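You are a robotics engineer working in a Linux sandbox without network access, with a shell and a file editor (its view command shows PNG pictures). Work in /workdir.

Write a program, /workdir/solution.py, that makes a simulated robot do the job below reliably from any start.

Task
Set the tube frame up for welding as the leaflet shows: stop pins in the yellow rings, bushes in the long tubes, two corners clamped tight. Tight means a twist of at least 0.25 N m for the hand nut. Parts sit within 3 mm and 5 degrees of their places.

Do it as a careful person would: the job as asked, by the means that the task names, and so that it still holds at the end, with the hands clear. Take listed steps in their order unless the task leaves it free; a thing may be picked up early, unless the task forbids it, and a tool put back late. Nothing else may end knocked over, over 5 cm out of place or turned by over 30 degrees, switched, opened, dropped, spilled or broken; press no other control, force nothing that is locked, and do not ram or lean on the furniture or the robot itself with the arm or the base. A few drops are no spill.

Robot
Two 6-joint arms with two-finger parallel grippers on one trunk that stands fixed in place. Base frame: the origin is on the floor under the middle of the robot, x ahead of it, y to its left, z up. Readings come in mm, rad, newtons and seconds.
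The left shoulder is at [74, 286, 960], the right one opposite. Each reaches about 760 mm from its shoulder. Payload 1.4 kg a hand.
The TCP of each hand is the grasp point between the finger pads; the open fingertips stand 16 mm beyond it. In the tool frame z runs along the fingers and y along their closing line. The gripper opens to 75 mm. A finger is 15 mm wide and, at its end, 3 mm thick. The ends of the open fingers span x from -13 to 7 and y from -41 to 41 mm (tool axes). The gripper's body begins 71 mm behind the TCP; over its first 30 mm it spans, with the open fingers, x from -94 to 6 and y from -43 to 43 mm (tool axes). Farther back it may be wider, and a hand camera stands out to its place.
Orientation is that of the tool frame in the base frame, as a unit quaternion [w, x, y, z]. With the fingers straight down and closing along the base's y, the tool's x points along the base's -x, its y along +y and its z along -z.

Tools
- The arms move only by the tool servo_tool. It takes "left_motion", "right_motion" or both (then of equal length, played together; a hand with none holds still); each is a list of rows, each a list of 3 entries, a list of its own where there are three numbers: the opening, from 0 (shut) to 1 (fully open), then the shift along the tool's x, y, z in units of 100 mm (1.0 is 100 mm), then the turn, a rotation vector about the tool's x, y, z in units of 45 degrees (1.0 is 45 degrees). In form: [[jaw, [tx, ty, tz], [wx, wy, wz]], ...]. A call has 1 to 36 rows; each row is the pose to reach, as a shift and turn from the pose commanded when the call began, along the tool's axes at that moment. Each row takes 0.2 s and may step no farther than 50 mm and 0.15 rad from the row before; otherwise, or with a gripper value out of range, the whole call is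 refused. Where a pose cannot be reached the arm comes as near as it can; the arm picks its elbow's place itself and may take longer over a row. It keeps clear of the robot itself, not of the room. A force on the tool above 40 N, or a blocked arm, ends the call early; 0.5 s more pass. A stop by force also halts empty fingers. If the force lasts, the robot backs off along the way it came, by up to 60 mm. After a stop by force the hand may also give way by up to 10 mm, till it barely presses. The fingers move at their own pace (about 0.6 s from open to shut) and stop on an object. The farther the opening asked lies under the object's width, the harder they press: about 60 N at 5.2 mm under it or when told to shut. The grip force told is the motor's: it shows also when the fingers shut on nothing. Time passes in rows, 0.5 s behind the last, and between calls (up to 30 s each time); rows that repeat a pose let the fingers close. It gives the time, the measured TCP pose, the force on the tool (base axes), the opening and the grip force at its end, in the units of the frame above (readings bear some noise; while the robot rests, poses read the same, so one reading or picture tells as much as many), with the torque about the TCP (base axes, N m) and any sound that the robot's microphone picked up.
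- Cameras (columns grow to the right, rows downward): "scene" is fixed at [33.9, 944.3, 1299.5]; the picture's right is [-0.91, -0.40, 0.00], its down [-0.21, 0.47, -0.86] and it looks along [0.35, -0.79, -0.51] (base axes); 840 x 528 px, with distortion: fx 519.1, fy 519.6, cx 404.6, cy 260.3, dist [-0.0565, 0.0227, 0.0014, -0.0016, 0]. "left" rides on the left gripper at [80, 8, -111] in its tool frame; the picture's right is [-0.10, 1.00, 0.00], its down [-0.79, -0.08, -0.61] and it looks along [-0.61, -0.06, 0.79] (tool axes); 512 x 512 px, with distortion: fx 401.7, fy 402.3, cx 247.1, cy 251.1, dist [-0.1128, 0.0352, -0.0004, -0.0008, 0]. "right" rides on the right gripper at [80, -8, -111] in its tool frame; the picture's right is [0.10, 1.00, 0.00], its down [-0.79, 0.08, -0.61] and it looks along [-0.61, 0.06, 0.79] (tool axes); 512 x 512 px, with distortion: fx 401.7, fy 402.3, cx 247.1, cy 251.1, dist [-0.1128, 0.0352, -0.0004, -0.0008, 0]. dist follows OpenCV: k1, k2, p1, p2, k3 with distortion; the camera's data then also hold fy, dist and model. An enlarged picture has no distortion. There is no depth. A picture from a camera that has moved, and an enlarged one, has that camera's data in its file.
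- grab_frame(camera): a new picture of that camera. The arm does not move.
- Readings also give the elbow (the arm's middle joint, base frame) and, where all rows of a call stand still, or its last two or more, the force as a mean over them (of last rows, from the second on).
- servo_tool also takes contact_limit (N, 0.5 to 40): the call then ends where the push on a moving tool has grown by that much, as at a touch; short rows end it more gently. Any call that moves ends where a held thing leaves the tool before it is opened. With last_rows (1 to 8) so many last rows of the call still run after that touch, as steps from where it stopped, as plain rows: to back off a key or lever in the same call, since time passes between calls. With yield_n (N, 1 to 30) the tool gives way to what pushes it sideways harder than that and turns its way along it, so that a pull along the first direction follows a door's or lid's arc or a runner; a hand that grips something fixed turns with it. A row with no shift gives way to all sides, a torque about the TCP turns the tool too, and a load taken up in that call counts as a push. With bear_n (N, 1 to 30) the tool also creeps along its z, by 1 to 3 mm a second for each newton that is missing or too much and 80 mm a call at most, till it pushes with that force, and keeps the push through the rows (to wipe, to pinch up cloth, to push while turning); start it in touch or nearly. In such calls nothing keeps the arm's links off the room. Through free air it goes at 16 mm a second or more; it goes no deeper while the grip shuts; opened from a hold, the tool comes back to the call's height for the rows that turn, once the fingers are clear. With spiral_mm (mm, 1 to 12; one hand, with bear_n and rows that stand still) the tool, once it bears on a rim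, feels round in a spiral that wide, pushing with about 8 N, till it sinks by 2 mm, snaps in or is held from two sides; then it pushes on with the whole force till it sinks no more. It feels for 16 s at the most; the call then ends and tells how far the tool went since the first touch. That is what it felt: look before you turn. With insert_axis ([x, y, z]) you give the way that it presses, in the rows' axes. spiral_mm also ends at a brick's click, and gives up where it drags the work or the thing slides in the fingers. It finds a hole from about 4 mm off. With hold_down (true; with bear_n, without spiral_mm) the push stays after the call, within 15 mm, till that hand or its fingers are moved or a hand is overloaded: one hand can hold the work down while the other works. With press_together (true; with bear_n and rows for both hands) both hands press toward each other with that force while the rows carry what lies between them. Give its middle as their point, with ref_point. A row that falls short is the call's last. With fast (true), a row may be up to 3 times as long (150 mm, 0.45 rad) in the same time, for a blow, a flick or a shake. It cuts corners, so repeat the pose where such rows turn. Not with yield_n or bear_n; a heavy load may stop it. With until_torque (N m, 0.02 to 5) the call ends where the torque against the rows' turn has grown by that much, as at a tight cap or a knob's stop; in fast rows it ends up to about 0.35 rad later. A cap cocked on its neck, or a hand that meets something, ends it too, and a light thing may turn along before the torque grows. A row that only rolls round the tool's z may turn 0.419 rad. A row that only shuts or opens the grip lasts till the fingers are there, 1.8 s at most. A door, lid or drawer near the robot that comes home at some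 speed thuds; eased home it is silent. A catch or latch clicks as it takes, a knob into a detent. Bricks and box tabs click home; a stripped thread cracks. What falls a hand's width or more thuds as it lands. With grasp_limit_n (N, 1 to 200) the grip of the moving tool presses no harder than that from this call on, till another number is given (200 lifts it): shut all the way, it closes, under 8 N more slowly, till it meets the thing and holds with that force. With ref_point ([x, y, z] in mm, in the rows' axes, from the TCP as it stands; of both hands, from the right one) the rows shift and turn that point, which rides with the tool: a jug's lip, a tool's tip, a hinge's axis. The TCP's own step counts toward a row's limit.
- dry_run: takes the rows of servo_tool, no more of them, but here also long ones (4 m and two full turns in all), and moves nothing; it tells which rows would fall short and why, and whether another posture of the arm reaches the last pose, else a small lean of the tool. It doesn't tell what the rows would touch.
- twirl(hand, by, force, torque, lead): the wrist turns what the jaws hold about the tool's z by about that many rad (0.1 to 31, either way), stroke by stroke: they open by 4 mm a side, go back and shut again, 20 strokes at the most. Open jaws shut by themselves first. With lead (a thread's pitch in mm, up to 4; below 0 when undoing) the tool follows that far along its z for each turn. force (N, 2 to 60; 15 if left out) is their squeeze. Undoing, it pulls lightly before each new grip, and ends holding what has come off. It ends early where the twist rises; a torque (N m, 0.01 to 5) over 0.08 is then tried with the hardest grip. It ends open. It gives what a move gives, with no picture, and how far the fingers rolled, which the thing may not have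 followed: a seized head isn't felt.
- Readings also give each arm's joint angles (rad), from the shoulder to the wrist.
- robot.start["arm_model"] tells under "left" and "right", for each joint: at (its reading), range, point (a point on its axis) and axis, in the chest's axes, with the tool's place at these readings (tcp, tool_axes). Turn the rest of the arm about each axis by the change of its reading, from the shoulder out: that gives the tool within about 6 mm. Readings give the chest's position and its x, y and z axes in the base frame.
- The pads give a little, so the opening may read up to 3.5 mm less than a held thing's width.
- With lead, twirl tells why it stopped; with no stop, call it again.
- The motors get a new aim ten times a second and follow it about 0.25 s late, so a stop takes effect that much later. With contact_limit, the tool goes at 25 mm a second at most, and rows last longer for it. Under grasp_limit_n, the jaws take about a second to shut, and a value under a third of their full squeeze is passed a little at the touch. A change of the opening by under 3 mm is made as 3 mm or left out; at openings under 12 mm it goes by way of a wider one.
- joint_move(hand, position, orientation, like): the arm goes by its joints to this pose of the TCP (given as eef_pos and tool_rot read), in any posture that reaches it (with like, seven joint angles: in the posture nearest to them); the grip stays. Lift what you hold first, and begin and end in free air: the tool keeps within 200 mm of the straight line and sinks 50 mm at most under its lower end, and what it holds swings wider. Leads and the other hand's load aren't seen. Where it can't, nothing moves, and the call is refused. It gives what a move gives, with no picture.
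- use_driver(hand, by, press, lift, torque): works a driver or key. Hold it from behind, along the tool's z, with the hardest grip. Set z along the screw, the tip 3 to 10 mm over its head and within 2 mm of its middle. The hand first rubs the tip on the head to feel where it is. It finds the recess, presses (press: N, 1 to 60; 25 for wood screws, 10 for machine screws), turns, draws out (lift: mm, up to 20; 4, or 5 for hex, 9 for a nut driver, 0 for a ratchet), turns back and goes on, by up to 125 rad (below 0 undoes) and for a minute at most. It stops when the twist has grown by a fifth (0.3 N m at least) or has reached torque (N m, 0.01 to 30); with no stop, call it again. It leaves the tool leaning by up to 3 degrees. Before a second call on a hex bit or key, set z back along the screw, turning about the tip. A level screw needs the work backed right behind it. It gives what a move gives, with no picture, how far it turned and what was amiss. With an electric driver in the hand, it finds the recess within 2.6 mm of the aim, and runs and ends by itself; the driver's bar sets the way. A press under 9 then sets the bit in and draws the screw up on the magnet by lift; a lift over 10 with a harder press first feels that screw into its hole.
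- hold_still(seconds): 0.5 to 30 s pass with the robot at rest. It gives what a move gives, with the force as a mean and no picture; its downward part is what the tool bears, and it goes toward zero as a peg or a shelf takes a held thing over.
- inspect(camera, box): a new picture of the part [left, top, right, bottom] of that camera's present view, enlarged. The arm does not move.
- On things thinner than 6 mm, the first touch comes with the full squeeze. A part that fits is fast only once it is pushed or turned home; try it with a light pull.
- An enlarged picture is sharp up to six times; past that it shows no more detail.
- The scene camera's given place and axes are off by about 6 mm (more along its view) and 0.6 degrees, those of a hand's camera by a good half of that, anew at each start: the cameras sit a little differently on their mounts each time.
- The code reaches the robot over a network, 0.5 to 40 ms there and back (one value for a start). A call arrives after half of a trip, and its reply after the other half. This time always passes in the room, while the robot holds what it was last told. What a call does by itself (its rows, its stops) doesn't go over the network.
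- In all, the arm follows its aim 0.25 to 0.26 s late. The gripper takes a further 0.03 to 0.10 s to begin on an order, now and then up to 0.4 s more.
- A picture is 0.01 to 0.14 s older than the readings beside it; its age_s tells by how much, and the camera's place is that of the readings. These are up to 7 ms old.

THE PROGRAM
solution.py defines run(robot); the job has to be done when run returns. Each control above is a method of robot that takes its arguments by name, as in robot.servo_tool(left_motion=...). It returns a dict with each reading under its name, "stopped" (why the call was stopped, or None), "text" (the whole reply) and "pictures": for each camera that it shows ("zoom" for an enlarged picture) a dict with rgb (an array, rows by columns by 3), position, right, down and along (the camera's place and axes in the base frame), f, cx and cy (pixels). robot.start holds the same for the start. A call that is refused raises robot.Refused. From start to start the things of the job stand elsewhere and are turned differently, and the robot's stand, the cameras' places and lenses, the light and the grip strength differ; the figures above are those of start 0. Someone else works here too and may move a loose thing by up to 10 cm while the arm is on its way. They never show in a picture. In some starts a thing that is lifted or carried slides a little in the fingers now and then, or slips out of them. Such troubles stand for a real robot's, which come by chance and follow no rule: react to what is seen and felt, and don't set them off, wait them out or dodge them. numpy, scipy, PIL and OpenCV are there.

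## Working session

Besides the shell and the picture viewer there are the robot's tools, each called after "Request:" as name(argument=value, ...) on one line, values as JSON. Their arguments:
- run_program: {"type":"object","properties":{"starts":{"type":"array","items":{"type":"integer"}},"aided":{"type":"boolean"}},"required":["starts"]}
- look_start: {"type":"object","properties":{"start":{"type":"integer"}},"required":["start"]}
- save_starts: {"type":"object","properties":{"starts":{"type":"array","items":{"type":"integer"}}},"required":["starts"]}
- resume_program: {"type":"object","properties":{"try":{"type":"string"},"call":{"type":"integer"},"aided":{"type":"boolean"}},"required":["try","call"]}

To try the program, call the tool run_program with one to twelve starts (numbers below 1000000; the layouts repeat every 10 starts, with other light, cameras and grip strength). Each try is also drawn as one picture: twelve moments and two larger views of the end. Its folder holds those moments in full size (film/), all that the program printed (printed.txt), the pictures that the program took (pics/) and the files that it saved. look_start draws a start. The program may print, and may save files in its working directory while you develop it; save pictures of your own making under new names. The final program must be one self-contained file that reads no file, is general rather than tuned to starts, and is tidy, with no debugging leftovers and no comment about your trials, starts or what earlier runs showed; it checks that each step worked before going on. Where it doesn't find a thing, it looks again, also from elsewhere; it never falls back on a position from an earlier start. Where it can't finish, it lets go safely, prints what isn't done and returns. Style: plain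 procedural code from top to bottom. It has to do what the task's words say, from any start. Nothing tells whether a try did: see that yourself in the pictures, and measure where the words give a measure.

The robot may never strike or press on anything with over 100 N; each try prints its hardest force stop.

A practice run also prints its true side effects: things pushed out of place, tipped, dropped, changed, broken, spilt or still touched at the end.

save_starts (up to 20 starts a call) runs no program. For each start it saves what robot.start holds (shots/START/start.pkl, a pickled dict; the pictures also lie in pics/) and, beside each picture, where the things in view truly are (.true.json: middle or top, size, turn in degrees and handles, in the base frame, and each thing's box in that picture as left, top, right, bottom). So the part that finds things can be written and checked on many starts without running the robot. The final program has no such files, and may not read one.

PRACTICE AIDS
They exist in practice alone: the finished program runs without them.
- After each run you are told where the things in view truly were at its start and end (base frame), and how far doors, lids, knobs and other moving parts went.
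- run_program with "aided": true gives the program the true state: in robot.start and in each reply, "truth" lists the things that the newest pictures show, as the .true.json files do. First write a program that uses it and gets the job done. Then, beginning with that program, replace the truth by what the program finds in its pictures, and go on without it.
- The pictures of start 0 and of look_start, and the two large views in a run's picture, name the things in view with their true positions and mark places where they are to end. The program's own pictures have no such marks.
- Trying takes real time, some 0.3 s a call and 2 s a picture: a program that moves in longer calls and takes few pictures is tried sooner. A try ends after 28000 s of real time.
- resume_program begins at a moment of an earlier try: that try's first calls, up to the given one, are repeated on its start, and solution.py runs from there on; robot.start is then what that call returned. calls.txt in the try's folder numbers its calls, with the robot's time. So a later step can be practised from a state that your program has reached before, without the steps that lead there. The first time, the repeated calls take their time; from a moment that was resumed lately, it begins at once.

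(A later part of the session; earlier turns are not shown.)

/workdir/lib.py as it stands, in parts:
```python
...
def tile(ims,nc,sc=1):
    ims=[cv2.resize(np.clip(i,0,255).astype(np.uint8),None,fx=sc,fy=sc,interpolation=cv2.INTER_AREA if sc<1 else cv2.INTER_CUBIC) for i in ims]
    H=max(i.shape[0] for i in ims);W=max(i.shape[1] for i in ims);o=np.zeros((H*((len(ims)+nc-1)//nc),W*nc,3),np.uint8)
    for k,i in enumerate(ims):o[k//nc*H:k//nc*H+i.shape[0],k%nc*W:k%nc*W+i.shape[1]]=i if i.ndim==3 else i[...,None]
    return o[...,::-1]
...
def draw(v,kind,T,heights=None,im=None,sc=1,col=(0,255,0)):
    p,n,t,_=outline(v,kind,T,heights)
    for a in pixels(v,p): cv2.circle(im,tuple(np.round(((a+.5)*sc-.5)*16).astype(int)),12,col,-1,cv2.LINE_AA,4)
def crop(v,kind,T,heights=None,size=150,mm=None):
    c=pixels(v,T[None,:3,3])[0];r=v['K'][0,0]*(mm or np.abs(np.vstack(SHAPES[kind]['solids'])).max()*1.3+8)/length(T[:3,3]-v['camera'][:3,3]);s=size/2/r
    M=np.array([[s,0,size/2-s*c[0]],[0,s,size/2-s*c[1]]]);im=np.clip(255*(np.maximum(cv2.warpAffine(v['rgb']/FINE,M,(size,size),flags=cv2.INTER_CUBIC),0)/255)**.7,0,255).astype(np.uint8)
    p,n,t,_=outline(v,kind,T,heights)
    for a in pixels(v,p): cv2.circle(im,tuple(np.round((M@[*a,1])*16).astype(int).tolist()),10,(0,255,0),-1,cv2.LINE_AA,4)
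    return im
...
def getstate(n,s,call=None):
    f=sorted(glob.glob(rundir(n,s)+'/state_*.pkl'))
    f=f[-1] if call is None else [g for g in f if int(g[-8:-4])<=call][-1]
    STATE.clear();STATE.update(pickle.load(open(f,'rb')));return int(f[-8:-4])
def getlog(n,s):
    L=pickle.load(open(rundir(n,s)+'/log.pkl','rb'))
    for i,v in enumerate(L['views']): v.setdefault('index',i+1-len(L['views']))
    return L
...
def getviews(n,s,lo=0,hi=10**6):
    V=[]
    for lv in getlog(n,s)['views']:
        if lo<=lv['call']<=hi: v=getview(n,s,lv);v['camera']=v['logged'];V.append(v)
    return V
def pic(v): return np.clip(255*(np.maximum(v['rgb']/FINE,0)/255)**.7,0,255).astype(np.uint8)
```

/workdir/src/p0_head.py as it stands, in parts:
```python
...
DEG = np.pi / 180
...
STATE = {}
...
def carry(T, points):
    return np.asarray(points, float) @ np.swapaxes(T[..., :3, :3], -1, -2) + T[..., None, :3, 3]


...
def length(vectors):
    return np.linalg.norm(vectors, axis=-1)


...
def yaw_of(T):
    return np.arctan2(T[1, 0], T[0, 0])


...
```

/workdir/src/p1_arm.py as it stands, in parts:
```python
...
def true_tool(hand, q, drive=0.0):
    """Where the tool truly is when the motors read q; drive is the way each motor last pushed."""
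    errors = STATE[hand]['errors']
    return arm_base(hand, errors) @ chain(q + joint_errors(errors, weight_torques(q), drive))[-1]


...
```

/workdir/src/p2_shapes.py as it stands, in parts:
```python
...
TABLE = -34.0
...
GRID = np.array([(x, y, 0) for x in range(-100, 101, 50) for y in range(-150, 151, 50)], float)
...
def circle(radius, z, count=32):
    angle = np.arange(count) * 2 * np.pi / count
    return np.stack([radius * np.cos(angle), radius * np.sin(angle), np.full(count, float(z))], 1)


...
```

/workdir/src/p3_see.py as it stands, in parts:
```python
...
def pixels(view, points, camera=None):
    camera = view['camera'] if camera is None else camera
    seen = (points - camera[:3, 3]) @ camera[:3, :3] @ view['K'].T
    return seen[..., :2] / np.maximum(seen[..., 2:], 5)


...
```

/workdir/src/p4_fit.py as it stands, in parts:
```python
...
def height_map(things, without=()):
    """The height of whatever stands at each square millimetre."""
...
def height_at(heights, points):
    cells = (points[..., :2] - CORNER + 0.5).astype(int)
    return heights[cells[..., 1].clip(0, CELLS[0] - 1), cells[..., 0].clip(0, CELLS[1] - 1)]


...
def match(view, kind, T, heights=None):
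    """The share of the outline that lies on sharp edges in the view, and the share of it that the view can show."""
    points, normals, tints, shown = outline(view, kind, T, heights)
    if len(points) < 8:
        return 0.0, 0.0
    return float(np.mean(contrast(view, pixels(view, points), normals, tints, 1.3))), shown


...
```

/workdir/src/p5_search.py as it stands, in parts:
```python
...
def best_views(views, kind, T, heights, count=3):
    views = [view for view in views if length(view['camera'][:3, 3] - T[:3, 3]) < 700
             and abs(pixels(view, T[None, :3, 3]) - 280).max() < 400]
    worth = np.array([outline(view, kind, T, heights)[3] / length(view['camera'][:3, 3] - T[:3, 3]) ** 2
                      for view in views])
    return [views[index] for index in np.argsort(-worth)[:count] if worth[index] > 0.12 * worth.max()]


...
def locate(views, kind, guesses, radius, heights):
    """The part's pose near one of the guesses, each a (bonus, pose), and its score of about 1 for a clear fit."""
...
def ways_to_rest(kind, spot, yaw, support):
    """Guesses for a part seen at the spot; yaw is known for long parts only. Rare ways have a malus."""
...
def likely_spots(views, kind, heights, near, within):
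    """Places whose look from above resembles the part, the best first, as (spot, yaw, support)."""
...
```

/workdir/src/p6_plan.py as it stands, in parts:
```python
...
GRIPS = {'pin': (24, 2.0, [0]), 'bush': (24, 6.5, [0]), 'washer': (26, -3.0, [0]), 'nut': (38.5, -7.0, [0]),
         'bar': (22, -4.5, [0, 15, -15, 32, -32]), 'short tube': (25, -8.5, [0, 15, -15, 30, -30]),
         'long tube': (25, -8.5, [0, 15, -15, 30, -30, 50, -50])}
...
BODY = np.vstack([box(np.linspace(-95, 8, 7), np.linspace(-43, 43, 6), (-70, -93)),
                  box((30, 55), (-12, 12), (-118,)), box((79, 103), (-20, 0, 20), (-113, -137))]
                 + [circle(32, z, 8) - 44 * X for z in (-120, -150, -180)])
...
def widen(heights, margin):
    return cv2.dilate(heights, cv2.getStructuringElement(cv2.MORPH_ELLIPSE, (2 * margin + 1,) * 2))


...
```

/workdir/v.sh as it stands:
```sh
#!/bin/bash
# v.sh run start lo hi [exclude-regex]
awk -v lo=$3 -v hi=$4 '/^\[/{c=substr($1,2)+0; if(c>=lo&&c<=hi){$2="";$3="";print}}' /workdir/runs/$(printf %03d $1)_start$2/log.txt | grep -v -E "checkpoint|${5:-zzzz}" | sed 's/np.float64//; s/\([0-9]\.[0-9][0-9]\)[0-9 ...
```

```bash
cd /workdir; ./v.sh 20 41 399 423 'sight' 150 | grep -v INSPECT; ./v.sh 20 41 468 522 'sight' 150| grep -v INSPECT
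```

```text
[399 MOVE short tube [ 59.58 510.95 -21.5 ] [ 0. 125.] left 0.3 [9/0>9/0 gaps [8, 8]]
[402 seen short tube 1.09 [ 0. -0. -0.05] [ 0.12 1.37 -0.23]
[403 trim [ 1.53 -0.72 0. -0. ] [ 0.15 0.89 -0.27 -0.43 0.45 0.35]
[404 trim [-0.38 -1.81 0. 0.16] [ 0.07 0.62 0.52 -0.53 0.43 0.01]
[405 trim [ 1.44 -0.35 0. 0.17] [ 0.06 0.51 0.33 -0.08 0.35 0.02]
[406 closed 24.8 [-1.2 0.6 -0.93 -0.36 0.23 0.41]
[409 grip 0.94 0.97 [-0.36 -0.17 0.02 -0.11]
[410 trim [ 1.84 -2.56 1.31 -0.01] [-0.14 -0.93 -0.07 -0.2 -0.11 -0.23]
[411 trim [0.31 1.04 0. 0.01] [-0.05 -0.93 -0.1 -0.36 -0.09 -0.14]
[412 trim [-0.48 -1.21 0. -0.02] [-0.13 -0.94 -0.27 0.03 -0.08 -0.2 ]
[413 trim [ 1.02 -0.78 0. -0.01] [-0.08 -0.93 -0.36 -0.23 0.16 -0.14]
[414 trim [ 0.61 -1.15 0. -0.01] [-0.13 -0.94 -0.36 -0.43 0.1 -0.23]
[415 trim [-0.37 1.8 0. 0.03] [-0.02 -0.92 -0.46 0.05 0.28 -0.13]
[416 trim [-0.05 0.4 0. 0.01] [-0.04 -0.96 -0.46 0.23 0.02 -0.13]
[417 dip [ 0.87 -1.6 3.79] [-1.42 0.24 -4.88 -0.95 0.81 0.25] [ 0.02 -0.22 -0.21 0.02 0.12 -0.1 ]
[418 pushed [ 0.2 -0.37 7.93 -0.42 0.53 0.07] [-0.04 -0.57 -0.09 0.29 0.01 -0.13]
[419 pushed [-0.66 -1.04 0.1 -0.58 0.65 0.21] [ 0.03 -0.41 0.54 -1. 0.03 -0.1 ]
[423 PUT short tube 1.04 [-0. -0. 0.24] [ 2.07 -0.08 0.38]
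[423 MOVE short tube [117.94 364.86 -21.5 ] [ 25. 225.] left 2.7 [0/0>0/0 gaps [8, 8]]
[468 MOVE short tube [ 2.62 124.87 12.41] [ 0. 125.] right 0.0 [0/0>0/0 gaps [8, 8]]
[472 seen short tube 1.02 [ 0. -0. 0.02] [ 0.74 0.07 -0.68]
[473 trim [ 3.26 -2.25 0. -0.06] [-0.1 0.33 0.5 -0.52 -0.24 0.26]
[474 trim [ 0.05 -1.06 0. 0.04] [-0. 0.35 0.51 -0.33 0.46 0.13]
[475 trim [ 0.04 -1.04 -0.42 0.06] [-0.02 0.64 0.53 -0.43 0.48 0.13]
[476 closed 24.8 [-0.81 -1.07 1.01 0.6 -0.08 -0.18]
[479 grip 0.81 0.82 [-0.25 0.33 0.07 0.27]
[480 trim [ 3.62 2.31 0. -0.05] [ 0.13 -0.31 -0.04 0.31 -0.63 0.6 ]
[481 trim [ 1.2 0.98 0. -0.01] [ 0.15 -0.31 -0.18 0.27 -0.63 0.49]
[482 trim [ 0.47 -1.83 0. -0.07] [-0.02 -0.58 -0.09 0.38 -0.62 0.4 ]
[483 trim [-1.01 0.46 0. 0.07] [ 0.15 -0.56 -0.1 0.71 -0.09 0.27]
[484 trim [ 0.97 -0.15 0. 0.03] [ 0.04 -0.61 -0.09 0.56 -0.55 0.23]
[485 trim [ 0.11 -0.33 0. 0.01] [ 0.03 -0.62 -0.1 0.45 -0.19 0.26]
[486 dip [1.72 1.45 5.41] [-0.62 -0.33 -5.71 0.07 0.74 0.15] [ 0.05 0.09 -0.3 0.98 -0.2 0.19]
[487 pushed [ 0.54 -1.47 1.66 0.22 0.77 0.23] [ 0.14 -0.11 0.71 -0.7 -0.3 0.26]
[491 PUT short tube 1.09 [ 0. 0. -0.32] [-4.4 0.76 0.71]
[499 MOVE short tube [ -4.01 125.69 12.59] [ 0. 125.] right 0.0 [0/0>0/0 gaps [8, 8]]
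[503 seen short tube 1.08 [ 0. 0. -0.26] [-0.06 0.06 0.37]
[504 trim [ 0.35 -1.91 0. 0.07] [ 0.05 0.43 0.55 -0.18 -0.26 0.22]
[505 trim [ 0.8 -0.18 0. 0.23] [ 0.05 0.57 0.4 -0.31 0.47 0.1 ]
[506 closed 24.8 [-1.39 -0.62 -0.29 0.04 0.42 0.22]
[509 grip 0.56 0.93 [ 1.14 0.33 -1.13 0.59]
[510 trim [ 3.54 1.82 0. -0.11] [-0.13 -0. -0.2 0.54 -0.77 0.52]
[511 trim [1.54 1.44 0. 0.01] [-0.07 -0.13 -0.22 0.22 -0.32 0.28]
[512 trim [-0.63 1.43 0. 0.05] [ 0.02 -0.43 -0.14 0.17 -0.34 0.31]
[513 trim [-0.72 -0.82 0. 0.01] [-0.06 -0.42 -0.31 0.63 -0.64 0.28]
[514 trim [0.54 1.49 0. 0.17] [ 0.06 -0.44 -0.33 0.46 -0.66 0.05]
[515 trim [ 0.35 -0.96 0. 0.07] [-0.06 -0.43 -0.34 0.57 -0.78 0.13]
[516 trim [-0.46 -0.28 0. 0.13] [ 0. -0.42 -0.36 0.65 -0.26 0.07]
[517 dip [2.28 1.38 5.39] [-3.76 -1.42 -7.52 0.59 1.47 0.13] [-0.1 -0.15 -0.34 0.35 -0.35 0.14]
[518 pushed [-1.62 -2.26 2.87 0.49 1.33 0.36] [ 0.04 0.28 0.5 -0.38 -0.35 0.16]
[519 pushed [-2.44 -0.82 2.79 0.51 1.29 0.12] [-0.11 0.27 0.51 -0.55 -0.37 0.15]
```

```bash
cd /workdir; ./v.sh 20 43 765 900 'sight|trim' 190; cat > t57.py <<'E'
from lib import *
getstate(20,43,797)
print([(t['kind'],t['T'][:3,3].round(),round(yaw_of(t['T'])/DEG)) for t in STATE['things'] if t['kind'] in('leaflet','rack')])
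V=getviews(20,43,797,845)
print([v['call'] for v in V])
V=[v for v in V if abs(pixels(v,np.array([[185,-95,-22.]]))-280).max()<260]
print([v['call'] for v in V])
cv2.imwrite('/tmp/m.png',tile([pic(v) for v in V[:8]],4,0.8))
E
python3 t57.py
```

```text
[766 dip [0.15 1.57 5.45] [ 0.93 -0. -2.75 0.27 -0.43 -0.66] [ 0.16 0.64 0.16 -0.13 0.56 0.09]
[767 pushed [ 1.48 -0.54 6.49 0.53 -0.56 -0.83] [ 0.16 0.26 0.13 -0.42 0.38 0.02]
[768 pushed [ 1.48 -0.89 -0.39 0.54 -0.62 -0.91] [ 0.15 0.73 -0.3 -0.18 0.31 0.06]
[771 PUT pin 0.97 [-0. 0. -0.] [-0.2 -2.32 -1.36]
[771 SEARCH pin []
[797 DRAG pin [194.39 -95.19 -22. ] [0.67 0.75 0. ] right 9.93 4.9 0 [-24.62 4.34 0. ] [50. 50.]
[799 seen pin 0.77 [0. 0.7 0. ] [ 1.29 1.14 -0.92]
[803 touch [ 0.54 -0.81 -1.55 0.07 -0.12 0.28] [-0.22 0.62 0.79 -0.86 -0.36 0.02]
[804 drawn [ 8.73 10.27 22.77] [ 0.87 -0.08 2.1 3.22 -0.82 0.76]
[841 REVIEWED 14 {'pin': 1} [('pin', (0.95), array([-100., 100., 2.]), array([0., 0., 1.]))]
[841 DRAGGED [-100. 100. 1.5 0. 0. 0. 1. ] [169.77 -90.85 -22. 138.31 0.67 0.75 0. ]
[841 SEARCH pin []
[896 SEARCH pin []
[('leaflet', array([223.,  24., -28.]), 0), ('rack', array([  94., -340.,  -19.]), 90)]
[797, 799, 808, 810, 813, 815, 817, 821, 823, 826, 829, 831, 833, 835, 837, 841, 843, 845]
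[797, 799, 808, 810, 813, 815, 817, 821, 826, 829, 831, 833, 835, 837, 841, 845]
```

View /tmp/m.png

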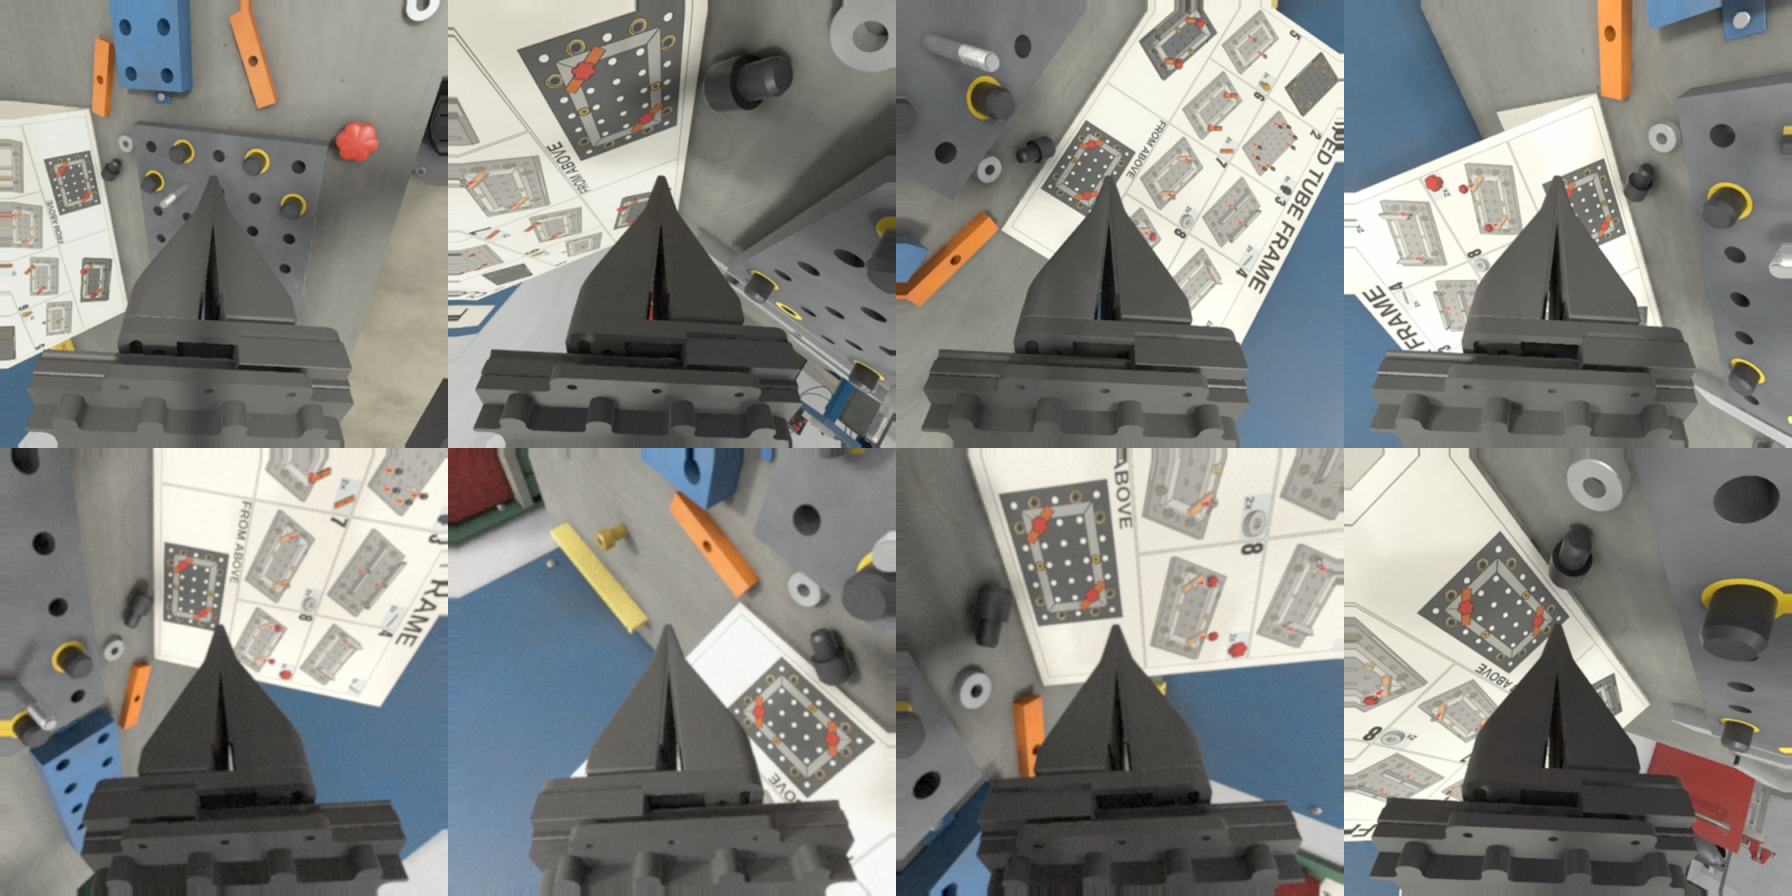

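```bash
cd /workdir; cat > t57.py <<'E'
from lib import *
getstate(20,43,841)
V=getviews(20,43,805,841)
H=height_map(STATE['things'])
near=np.array([180,-92,-22.])
sp=likely_spots(V,'pin',H,near,110)
print([(s[0][:2],s[2]) for s in sp[:8]])
ims=[]
for spot in [sp[0][0],np.array([190,-100,0.])]:
    sc,T=locate(V,'pin',ways_to_rest('pin',spot,0,TABLE),21,H)
    print(sc,T[:3,3],T[:3,2])
    for v in best_views(V,'pin',T,H,6): ims.append(crop(v,'pin',T,H,250,45)); print(v['call'],match(v,'pin',T,H),length(v['camera'][:3,3]-T[:3,3]))
cv2.imwrite('/tmp/m.png',tile(ims,6,1))
E
python3 t57.py
```

```text
[(array([189., -93.]), np.float32(-34.0)), (array([  93., -111.]), np.float32(0.0)), (array([222., -45.]), np.float32(-34.0)), (array([ 192., -150.]), np.float32(-34.0)), (array([ 222., -111.]), np.float32(-34.0)), (array([ 198., -171.]), np.float32(-34.0)), (array([222., -66.]), np.float32(-34.0)), (array([ 183., -114.]), np.float32(-34.0))]
0.6629439176932167 [193.65 -96.45 -22.  ] [0.63 0.78 0.  ]
821 (0.6608951685771484, np.float64(1.0)) 198.4685644182752
817 (0.5746189636563439, np.float64(1.0)) 238.67459550816147
815 (0.6028138308815237, np.float64(1.0)) 268.0258587406881
835 (0.8001139836068172, np.float64(1.0)) 284.11816060037535
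833 (0.8504376442977083, np.float64(1.0)) 320.0970023018143
810 (0.8269619960451499, np.float64(1.0)) 326.7330931964654
0.6637277489903117 [193.37 -97.22 -22.  ] [0.62 0.79 0.  ]
821 (0.6988256838519927, np.float64(1.0)) 197.81559056165983
817 (0.5836781211910986, np.float64(1.0)) 238.8392148326713
815 (0.679230782011658, np.float64(1.0)) 267.8364991953651
835 (0.8253927745531942, np.float64(1.0)) 283.93309968556315
833 (0.8782370997399559, np.float64(1.0)) 319.3938316610804
810 (0.7838639946488233, np.float64(1.0)) 326.24577457828985
```

View /tmp/m.png

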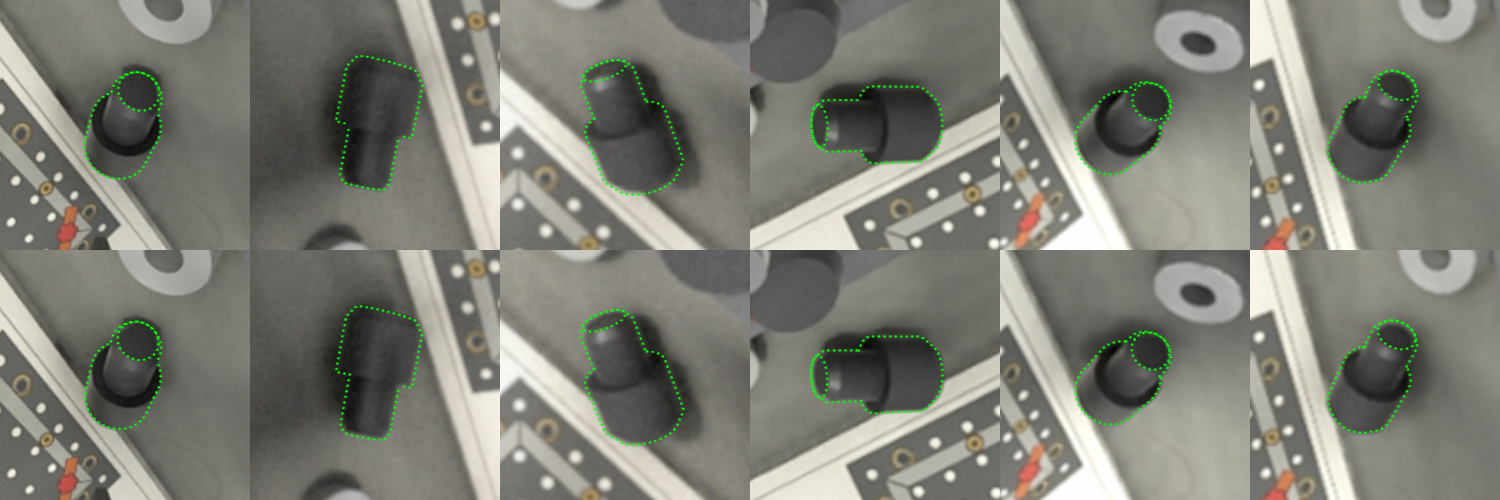

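```bash
cd /workdir; ./v.sh 20 49 262 300 'sight|trim' 230; ./v.sh 20 49 385 404 'sight|trim' 230; ./v.sh 20 45 1112 1200 'sight|trim' 200; cat > t57.py <<'E'
from lib import *
ims=[]
for s,a,b,k,p in ((49,264,274,'nut',(250,-228)),(45,1160,1167,'nut',(-17,-469)),(45,1125,1136,'bush',(36,-204))):
    getstate(20,s,a)
    t=min([t for t in STATE['things'] if t['kind']==k],key=lambda t:length(t['T'][:2,3]-p))
    H=height_map(STATE['things'],[t])
    V=[v for v in getviews(20,s,a,b+1) if abs(pixels(v,t['T'][None,:3,3])-280).max()<280][:4]
    for v in V: ims.append(crop(v,k,t['T'],H,300,70)); print(s,v['call'],match(v,k,t['T'],H),length(v['camera'][:3,3]-t['T'][:3,3]))
    ims+=[np.zeros((300,300,3))]*(4-len(V))
cv2.imwrite('/tmp/m.png',tile(ims,4,1))
E
python3 t57.py
```

```text
[264 PUT pin 0.96 [-0. 0. -0.] [ 2.08 1.38 -0.88]
[264 MOVE pin [ 85.1 -192.43 -13.5 ] [-50. -50.] right 7.0 [-20/0>-19/0 gaps [3, 8]]
[266 seen pin 0.47 [ 0. -0. 0.] [ 2.02 -1.23 0.73]
[266 MISHAP a pin is not where it should be
[274 GONE nut [ 250.63 -228. -19. ]
[274 REVIEWED 3 {'pin': 0, 'nut': 0} [('pin', (0.83), array([ -60., -154., 24.]), array([ 0., -0., 1.]))]
[274 MOVE pin [ -60.01 -153.63 23.5 ] [100. 100.] left 1.3 [29/0>30/0 gaps [8, 8]]
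[279 seen pin 0.21 [0. 0. 0.] [0.95 3.99 0. ]
[279 MISHAP a pin is not where it should be
[391 GONE nut [ -85.8 -319.23 11. ]
[404 REVIEWED 9 {'pin': 0, 'nut': 1} [('pin', (0.9), array([ -72., -265., -22.]), array([-0.84, -0.55, -0. ]))]
[404 DRAGGED [ -71.73 -265.07 -22. -56.62 -0.84 -0.55 -0. ] [ -66.69 -262.32 -22. -56.31 -0.83 -0.55 -0. ]
[404 MOVE pin [ -71.73 -265.07 -22. ] [-175. -125.] right 5.5 [0/0>0/0 gaps [8, 8]]
[1112 REVIEWED 3 {'bush': 0} [('bush', (0.93), array([ 36., -204., -23.]), array([-0.08, 0.98, 0.19]))]
[1112 DRAGGED [ 36.07 -203.96 -23. -175.13 -0.08 0.98 0.19] [ 15.41 -235.64 -23. 179.39 0.01 0.98 0.19]
[1112 MOVE bush [ 36.07 -203.96 -23. ] [-125. -275.] right 7.8 [-1/0>0/0 gaps [3, 8]]
[1114 seen bush 0.81 [-0. 0.07 0.01] [ 1. -0.49 -1.25]
[1117 closed 22.7 [ 0.87 -0.12 -0.63 -0.11 -0.65 0.15]
[1121 grip 0.89 0.92 [-1.05 -0.01 0.57 0.02]
[1125 dip [ 1.5 -2.74 4.27] [-0.85 1.47 -2.35 -0.16 1.01 0.02] [-0.18 1.13 -0.01 0.06 0.07 -0.14]
[1128 PUT bush 0.98 [-0. 0.16 0.03] [-1.93 -0.8 -1.69]
[1128 MOVE bush [-126.93 -275.8 -23. ] [75.74 -0.22] right 2.2 [-34/0>44/0 gaps [8, 8]]
[1131 seen bush 0.96 [ 0. -0.47 -0.09] [ 0.7 -2.17 -1.23]
[1133 MISHAP the fingers did not get down beside a bush
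[1141 REVIEWED 3 {'bush': 0} [('bush', (0.91), array([-127., -278., -23.]), array([ 0. , -0.98, 0.19]))]
[1141 MOVE bush [-127.27 -277.81 -23. ] [75.74 -0.22] right 2.5 [-28/0>50/0 gaps [8, 8]]
[1144 seen bush 0.99 [ 0. -0.18 -0.04] [ 1.36 -0.25 -1.97]
[1146 MISHAP the fingers did not get down beside a bush
[1154 REVIEWED 3 {'bush': 0} [('bush', (0.95), array([-128., -278., -23.]), array([-0. , -0.98, 0.19]))]
[1154 MOVE bush [-127.65 -277.75 -23. ] [75.74 -0.22] right 2.4 [-34/0>44/0 gaps [8, 8]]
[1157 seen bush 0.96 [0. 0.33 0.06] [ 1.27 -0.66 -1.51]
[1159 MISHAP the fingers did not get down beside a bush
[1167 GONE nut [ -17.42 -469.14 -19. ]
[1167 REVIEWED 3 {'nut': 0, 'bush': 0} [('bush', (0.95), array([-126., -277., -23.]), array([ 0. , -0.98, 0.19]))]
[1167 MOVE bush [-126.2 -277.49 -23. ] [75.74 -0.22] right 3.1 [-28/0>50/0 gaps [5, 8]]
[1170 seen bush 0.97 [ 0. -0.61 -0.12] [ 0.31 -0.61 -1.41]
[1174 closed 22.4 [-0. -0.01 -0.36 0.01 -0.28 -0.12]
[1177 grip 0.59 0.63 [ 0.48 -0.21 0.53 0. ]
[1181 dip [1.18 0.43 6.4 ] [-0.07 0.06 -1.79 -0.1 0.29 0.45] [ 0.05 0.82 -0.33 0.09 -0.14 -0.05]
[1182 pushed [ 1.09 0.34 14.5 -0.1 0.28 0.45] [ 0.05 0.53 -0.29 -0.31 -0.14 -0.05]
[1183 pushed [ 1.01 0.09 0.17 -0.1 0.28 0.45] [ 0.05 0.57 -0.03 -0.69 -0.14 -0.05]
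[1186 PUT bush 0.85 [ 0. 0. -0.] [ 1.89 0.38 -1.32]
[1186 MOVE bar [ -65.07 -223.43 -27. ] [ 50. -100.] right 1.1 [19/0>20/0 gaps [8, 5]]
[1188 seen bar 1.0 [ 0. -0. -0.05] [ 1.13 -0.91 -0.65]
[1191 closed 21.8 [ 0.18 -0.37 0.32 0.65 -0.65 0.18]
[1194 grip 0.96 0.98 [-0.43 -0.04 -0.25 -0.14]
[1200 dip [0.37 0.48 3.57] [-0.19 0.24 -1.96 -0.37 0.19 0.09] [ 0.12 0.12 -0.86 -0.01 -0.34 0.08]
49 270 (0.000644510537913546, np.float64(1.0)) 376.15677746231916
49 272 (0.9902650580266449, np.float64(1.0)) 469.9916108845673
45 1163 (-0.004141059035152795, np.float64(1.0)) 385.86222097569197
45 1165 (-0.017915502517751446, np.float64(0.7777777777777778)) 376.62116965989327
45 1137 (0.011127894794359373, np.float64(1.0)) 372.87324402393375
```

View /tmp/m.png

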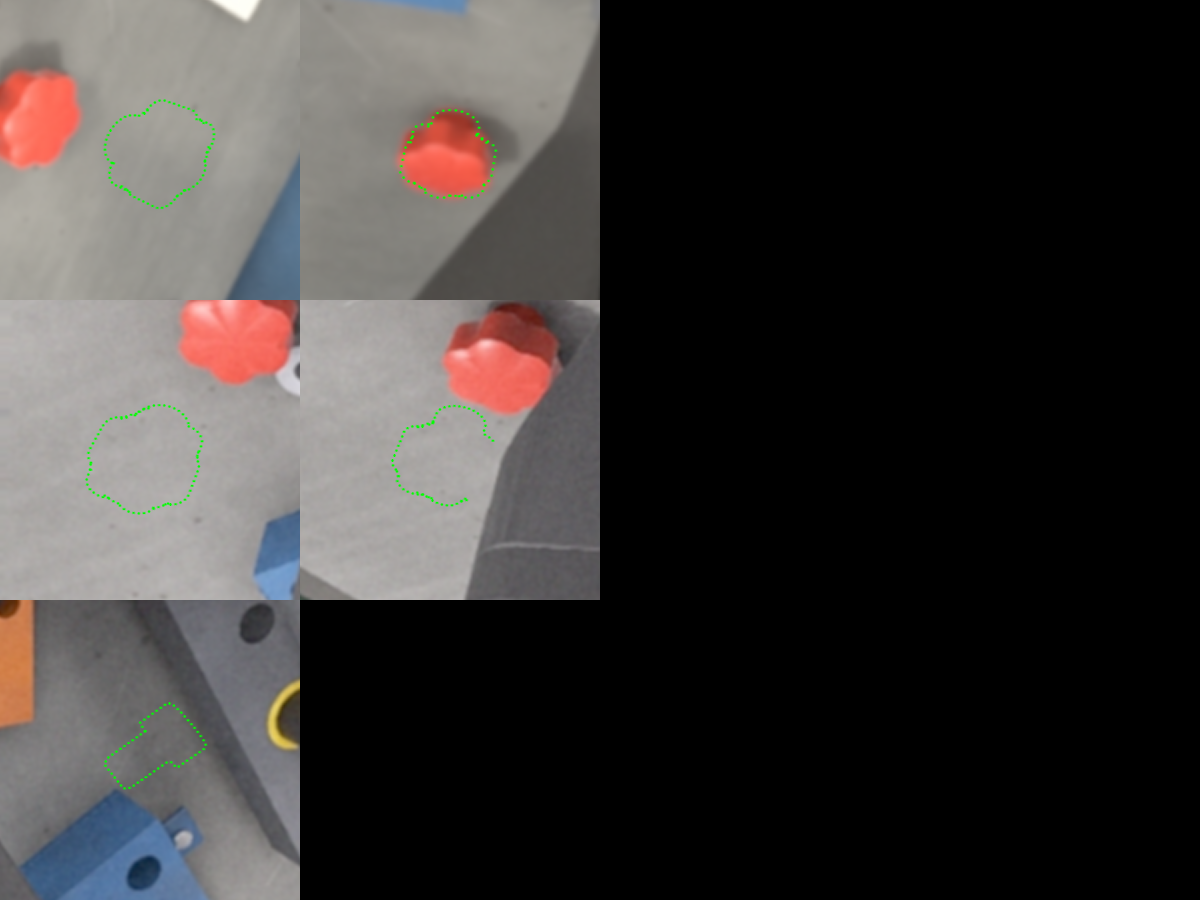

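```bash
cd /workdir; sed -n 150,220p src/p3*.py; ./v.sh 20 49 262 275 'trim' 200; for s in 40 41 42 43 44 45 46 47 48 49; do grep sight runs/020_start$s/log.txt | tr -d '[]' | awk -v s=$s '{m=0; for(i=5;i<=7;i++){a=$i<0?-$i:$i; if(a>m)m=a} if(m>6)print s,$0}'; done | head -20;  ./v.sh 20 45 1128 1134 'zzz' 200
```

```text
        for _ in range(6):
            fit = np.linalg.lstsq(basis * weight[:, None], found[hole] * weight, rcond=None)[0]
            miss = found[hole] - basis @ fit
            weight = usable[hole] / np.sqrt(1 + (miss / 0.2) ** 2)
        if (usable[hole] & (abs(miss) < 0.4)).mean() > 0.75 and abs(fit[2]) < 0.5:
            holes.append(hole)
            middles.append(GRID[hole] + [fit[0], fit[1], 0])
    return pixels(view, np.reshape(middles, (-1, 3)), camera), GRID[holes]


def sight_plate(view, camera, spread):
    """Set the view's camera by the plate's holes. Gives that as evidence on the arm's errors, or None."""
    guess = camera
    for reach in (3.5, 1.6):
        uv, holes = measure_holes(view, camera, reach)
        if len(holes) < 3:
            return None
        camera, doubt = camera_from(view, uv, holes, guess, 3)
    if np.median(length(pixels(view, holes, camera) - uv)) > 0.6:
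        return None
    view['camera'] = camera_from(view, uv, holes, guess, spread)[0]
    doubt = doubt + np.diag([0.3, 0.3, 0.2, 0.0012, 0.0012, 0.0012]) ** 2
    return view['q'], view['drive'], camera, inverse(np.linalg.cholesky(doubt))


def calibrate(hand):
    arm = STATE[hand]
    q, drive, cameras, weights = (np.array(column) for column in zip(*arm['sightings']))
    torques = weight_torques(q)

    def misses(scaled):
        errors = ERROR_MEAN + scaled.reshape(6, 6) * ERROR_SPREAD
        tools = arm_base(hand, errors) @ chain(q + joint_errors(errors, torques, drive))[-1]
        steps = step_of(inverse(tools) @ cameras @ inverse(MOUNT[hand] @ pose_of(errors[4])))
        return np.r_[(weights @ steps[..., None]).ravel(), scaled]

    start = (arm['errors'] - ERROR_MEAN) / np.maximum(ERROR_SPREAD, 1e-9)
    found = least_squares(misses, start.ravel(), loss='soft_l1', f_scale=2.5, ftol=1e-4)
    arm['errors'] = ERROR_MEAN + found.x.reshape(6, 6) * ERROR_SPREAD
    return np.median(abs(found.fun[:-36]))


def rough_plate(views):
    """The plate's middle from the yellow rings in the views, good to a few centimetres."""
    rings = [on_plane(view, uv[ringed], 0) for view in views for uv, ringed in [dark_spots(view)]]
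    rings = np.vstack(rings)
    if len(rings) < 4:
        return None
    middles = (rings[:, None] - GRID[RINGED]).reshape(-1, 3)
    miss = length(rings[:, None] - GRID[RINGED] - middles[:, None, None]).min(2)
    return middles[np.maximum(0, 1 - (miss / 40) ** 2).sum(1).argmax()]


def learn_errors(hand, views):
    sightings = STATE[hand]['sightings']
    for view in sorted(views, key=lambda view: -dark_spots(view)[1].sum()):
        place_view(view)
        camera = match_holes(view)
        sighting = None if camera is None and not sightings else sight_plate(
            view, view['camera'] if camera is None else camera, 3)
        if sighting:
            sightings.append(sighting)
            calibrate(hand)
    for view in views:
        place_view(view)
    return len(sightings) >= 5 and calibrate(hand) < 1.5


[264 PUT pin 0.96 [-0. 0. -0.] [ 2.08 1.38 -0.88]
[264 MOVE pin [ 85.1 -192.43 -13.5 ] [-50. -50.] right 7.0 [-20/0>-19/0 gaps [3, 8]]
[266 seen pin 0.47 [ 0. -0. 0.] [ 2.02 -1.23 0.73]
[266 MISHAP a pin is not where it should be
[272 sight [-0.03 -0.74 -0.11 0.09 -0.05 0.02]
[274 GONE nut [ 250.63 -228. -19. ]
[274 REVIEWED 3 {'pin': 0, 'nut': 0} [('pin', (0.83), array([ -60., -154., 24.]), array([ 0., -0., 1.]))]
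[274 MOVE pin [ -60.01 -153.63 23.5 ] [100. 100.] left 1.3 [29/0>30/0 gaps [8, 8]]
[1128 PUT bush 0.98 [-0. 0.16 0.03] [-1.93 -0.8 -1.69]
[1128 MOVE bush [-126.93 -275.8 -23. ] [75.74 -0.22] right 2.2 [-34/0>44/0 gaps [8, 8]]
[1131 seen bush 0.96 [ 0. -0.47 -0.09] [ 0.7 -2.17 -1.23]
[1132 trim [ 0.2 -0.11 0. -0. ] [-0.23 0.15 -0.4 0.57 0.33 -0.6 ]
[1133 MISHAP the fingers did not get down beside a bush
```

```bash
cd /workdir; cat > t57.py <<'E'
from lib import *
getstate(20,49,264)
L=getlog(20,49)
for m in L['moves']:
    if 265<=m['call']<=273:
        print(m['call'],m['hand'],len(m['commands']),m['t'],m['read']/DEG,(m['commands'][-1]-m['read'])/DEG,m['force'])
V=getviews(20,49,266,274)
for v in V: print(v['call'],v['hand'],v['q']/DEG)
ims=[]
for v in V:
    im=pic(v).copy()
    for a in pixels(v,GRID): cv2.circle(im,tuple(np.round(a).astype(int).clip(-999,999).tolist()),3,(0,255,0),-1)
    for t in STATE['things']:
        if t['kind'] in GRIPS or t['kind']=='rack': draw(v,t['kind'],t['T'],None,im)
    ims.append(im)
cv2.imwrite('/tmp/m.png',tile(ims,4,.85))
E
python3 t57.py; sed -n '265,272p' runs/020_start49/calls.txt | cut -c1-200; ls runs/020_start49/pics | sed -n '1,3p'
```

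```text
265 right 22 497.4 [  6.62  71.3   35.43  65.51  69.79 106.11] [-0.   -0.43  1.49 -1.59 -0.42  0.59] [0.8, 0.3, -0.3]
267 right 2 498.6 [  6.67  71.83  36.22  64.51  69.78 106.3 ] [-0.05 -0.95  0.7  -0.59 -0.41  0.39] [4.3, 0.4, -0.3]
268 right 7 500.8 [  6.7   71.18  26.67  74.41  69.69 106.62] [-0.09 -0.31 -0.31  0.01 -0.32  0.08] [6.8, 0.2, 0.0]
269 right 10 504.3 [ 4.   35.35 83.78 36.76 78.89 83.98] [-0.29 -1.39  1.75 -1.    0.1  -0.19] [4.4, 0.8, -0.4]
271 right 15 508.0 [22.92 37.4  63.48 59.99 97.91 17.68] [ 0.12  0.11  0.11  0.09  0.33 -0.41] [-0.3, -0.1, 1.0]
273 right 17 512.2 [ 25.51  41.06  67.79  63.44 115.26 -82.01] [ 0.29  0.09  0.9  -0.52  0.61 -0.41] [-2.7, -1.8, 0.0]
266 right [  6.62  71.3   35.43  65.51  69.79 106.11]
270 right [ 4.   35.35 83.78 36.76 78.89 83.98]
272 right [22.92 37.4  63.48 59.99 97.91 17.68]
274 right [ 25.51  41.06  67.79  63.44 115.26 -82.01]
265 497.4 s servo_tool
266 497.4 s grab_frame
267 498.6 s servo_tool
268 500.8 s servo_tool
269 504.3 s servo_tool
270 504.3 s grab_frame
271 508.0 s servo_tool
272 508.1 s grab_frame
000_left.json
000_left.png
000_right.json
```

View /tmp/m.png

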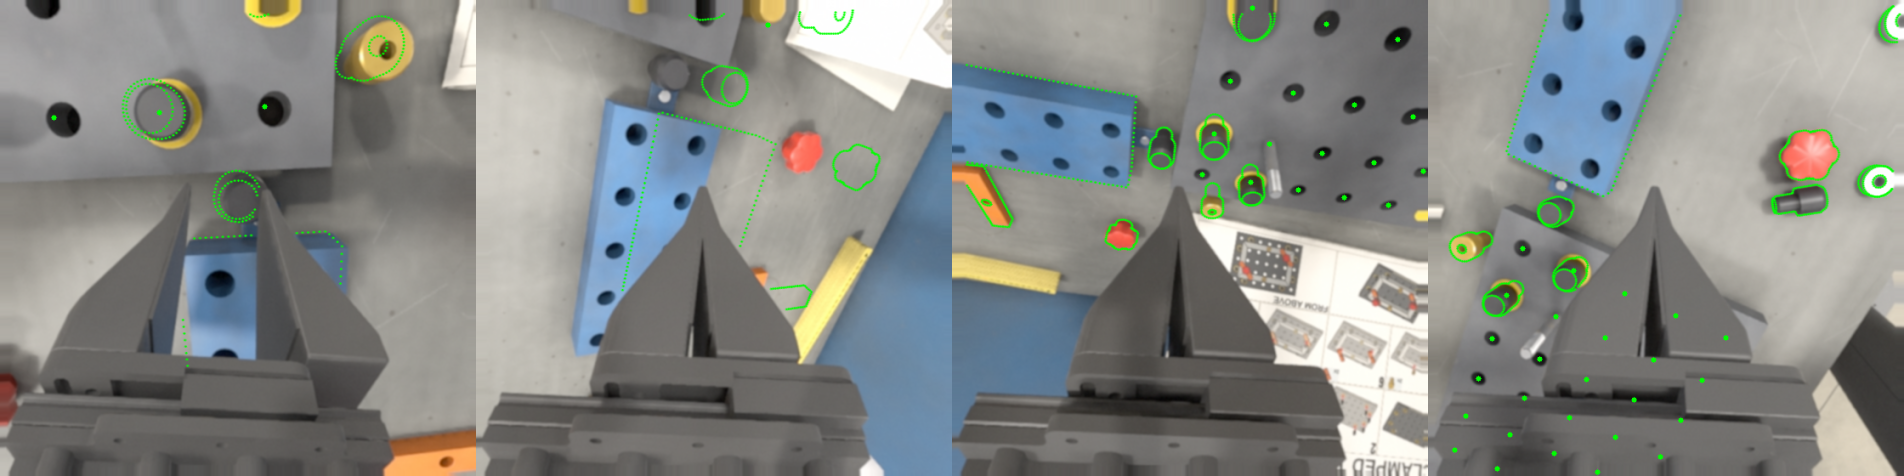

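```bash
cd /workdir; cat > t57.py <<'E'
from lib import *
getstate(20,45,1128)
L=getlog(20,45)
for m in L['moves']:
    if 1130<=m['call']<=1135 or 1145<=m['call']<=1146 or 1171<=m['call']<=1174:
        T=true_tool(m['hand'],m['read']);C=true_tool(m['hand'],m['commands'][-1])
        print(m['call'],len(m['commands']),T[:3,3],C[:3,3]-T[:3,3],T[:3,2],T[:3,0],(m['read']/DEG).round(),((m['commands'][-1]-m['read'])/DEG).round(1),m['force'])
        if m['call']==1133: T1=T
print([(t['kind'],t['T'][:3,3].round()) for t in STATE['things'] if length(t['T'][:2,3]-[-127,-277])<260])
H=height_map(STATE['things'])
P=carry(T1,BODY);c=P[:,2]-height_at(widen(H,10),P);print(BODY[np.argsort(c)[:4]],np.sort(c)[:4],P[np.argsort(c)[:4]])
V=getviews(20,45,1131,1141)
ims=[]
for v in V:
    im=pic(v).copy()
    ims.append(im)
cv2.imwrite('/tmp/m.png',tile(ims,4,.85))
E
python3 t57.py
```

```text
1130 16 [-125.64 -293.77   31.81] [-0.01 -0.71 -0.09] [ 0.01  0.6  -0.8 ] [0.03 0.8  0.6 ] [ -7.  24. 139.  24.  53.  85.] [-0.3  0.5 -0.4  0.7 -0.4 -0.1] [-0.1, 0.3, 0.8]
1132 6 [-126.39 -299.57   13.04] [ 0.34 -1.69 -0.41] [ 0.    0.56 -0.83] [0.   0.83 0.56] [ -7.  27. 139.  21.  56.  84.] [-0.2  0.2 -0.4  0.6  0.3 -0.6] [-0.4, 0.3, 0.1]
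1133 6 [-124.3  -299.45    4.8 ] [ -1.76  -1.52 -19.11] [ 0.01  0.57 -0.82] [-0.    0.82  0.57] [ -7.  30. 139.  18.  55.  83.] [ 0.1  4.2 -0.3 -3.3  1.  -0.1] [-9.2, -1.7, 28.0]
1134 2 [-121.77 -298.26    6.85] [ -4.28  -2.7  -21.16] [ 0.02  0.59 -0.81] [-0.01  0.81  0.59] [ -8.  30. 138.  18.  54.  83.] [ 0.3  3.9  0.  -3.1  2.3  0.2] [-7.9, -0.4, 26.7]
1135 8 [-120.29 -301.12   49.33] [ 3.02 -0.95  3.92] [ 0.02  0.56 -0.83] [-0.01  0.83  0.56] [ -7.  20. 137.  29.  56.  83.] [ 0.1 -0.6 -0.8  1.1  0.4 -0.3] [0.4, -0.5, -2.2]
1145 5 [-125.96 -299.27   13.93] [-0.09 -0.11 -0.15] [-0.    0.48 -0.88] [0.   0.88 0.48] [ -4.  24. 139.  22.  61.  87.] [-0.3  0.5 -0.3  0.4 -0.5  0.1] [-0.3, 1.0, 1.2]
1146 6 [-125.66 -298.56   -4.75] [-0.   -0.85 -8.4 ] [-0.    0.49 -0.87] [0.01 0.87 0.49] [ -4.  29. 139.  17.  61.  87.] [-0.2  2.3 -0.4 -1.2 -0.1 -0. ] [-5.2, -0.2, 15.6]
1171 5 [-127.89 -299.45   12.91] [2.99 0.78 1.62] [-0.01  0.48 -0.88] [0.01 0.88 0.48] [ -4.  24. 139.  22.  61.  87.] [-0.1  0.2 -0.6  0.2 -0.7  0.1] [-1.9, 0.1, 1.7]
1172 1 [-125.62 -298.97   12.71] [2.32 0.67 2.19] [-0.    0.48 -0.88] [0.01 0.88 0.48] [ -4.  24. 139.  21.  61.  87.] [-0.2  0.1 -0.6  0.5 -0.7 -0.2] [-0.6, 0.1, 0.2]
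1173 7 [-126.   -298.61  -12.92] [-0.37  0.54  0.66] [ 0.    0.48 -0.88] [0.01 0.88 0.48] [ -4.  30. 140.  15.  61.  87.] [-0.2  0.3 -0.1  0.2 -0.7 -0.3] [0.4, 0.4, 1.6]
1174 2 [-125.9  -298.67  -13.06] [-0.47  0.6   0.79] [ 0.    0.48 -0.88] [0.01 0.88 0.48] [ -4.  30. 140.  14.  61.  87.] [-0.2  0.3 -0.2  0.5 -0.7 -0.3] [0.3, -0.1, 1.2]
[('rack', array([  95., -340.,  -19.])), ('short tube', array([   1., -125.,   12.])), ('bar', array([ -65., -223.,  -27.])), ('bar', array([-160., -144.,  -27.])), ('nut', array([ -17., -469.,  -19.])), ('nut', array([-154.,  -46.,  -19.])), ('washer', array([ -22., -397.,  -30.])), ('washer', array([ -36., -314.,  -30.])), ('pin', array([-100., -100.,    2.])), ('pin', array([ -50., -150.,    2.])), ('pin', array([  50., -150.,    2.])), ('bush', array([-127., -276.,  -23.]))]
[[-95.  -43.  -70. ]
 [-95.  -25.8 -70. ]
 [-95.   -8.6 -70. ]
 [-95.    8.6 -70. ]] [41.54 41.71 41.88 42.06] [[-167.65 -417.29    7.54]
 [-150.45 -417.34    7.71]
 [-133.25 -417.39    7.88]
 [-116.05 -417.43    8.06]]
```

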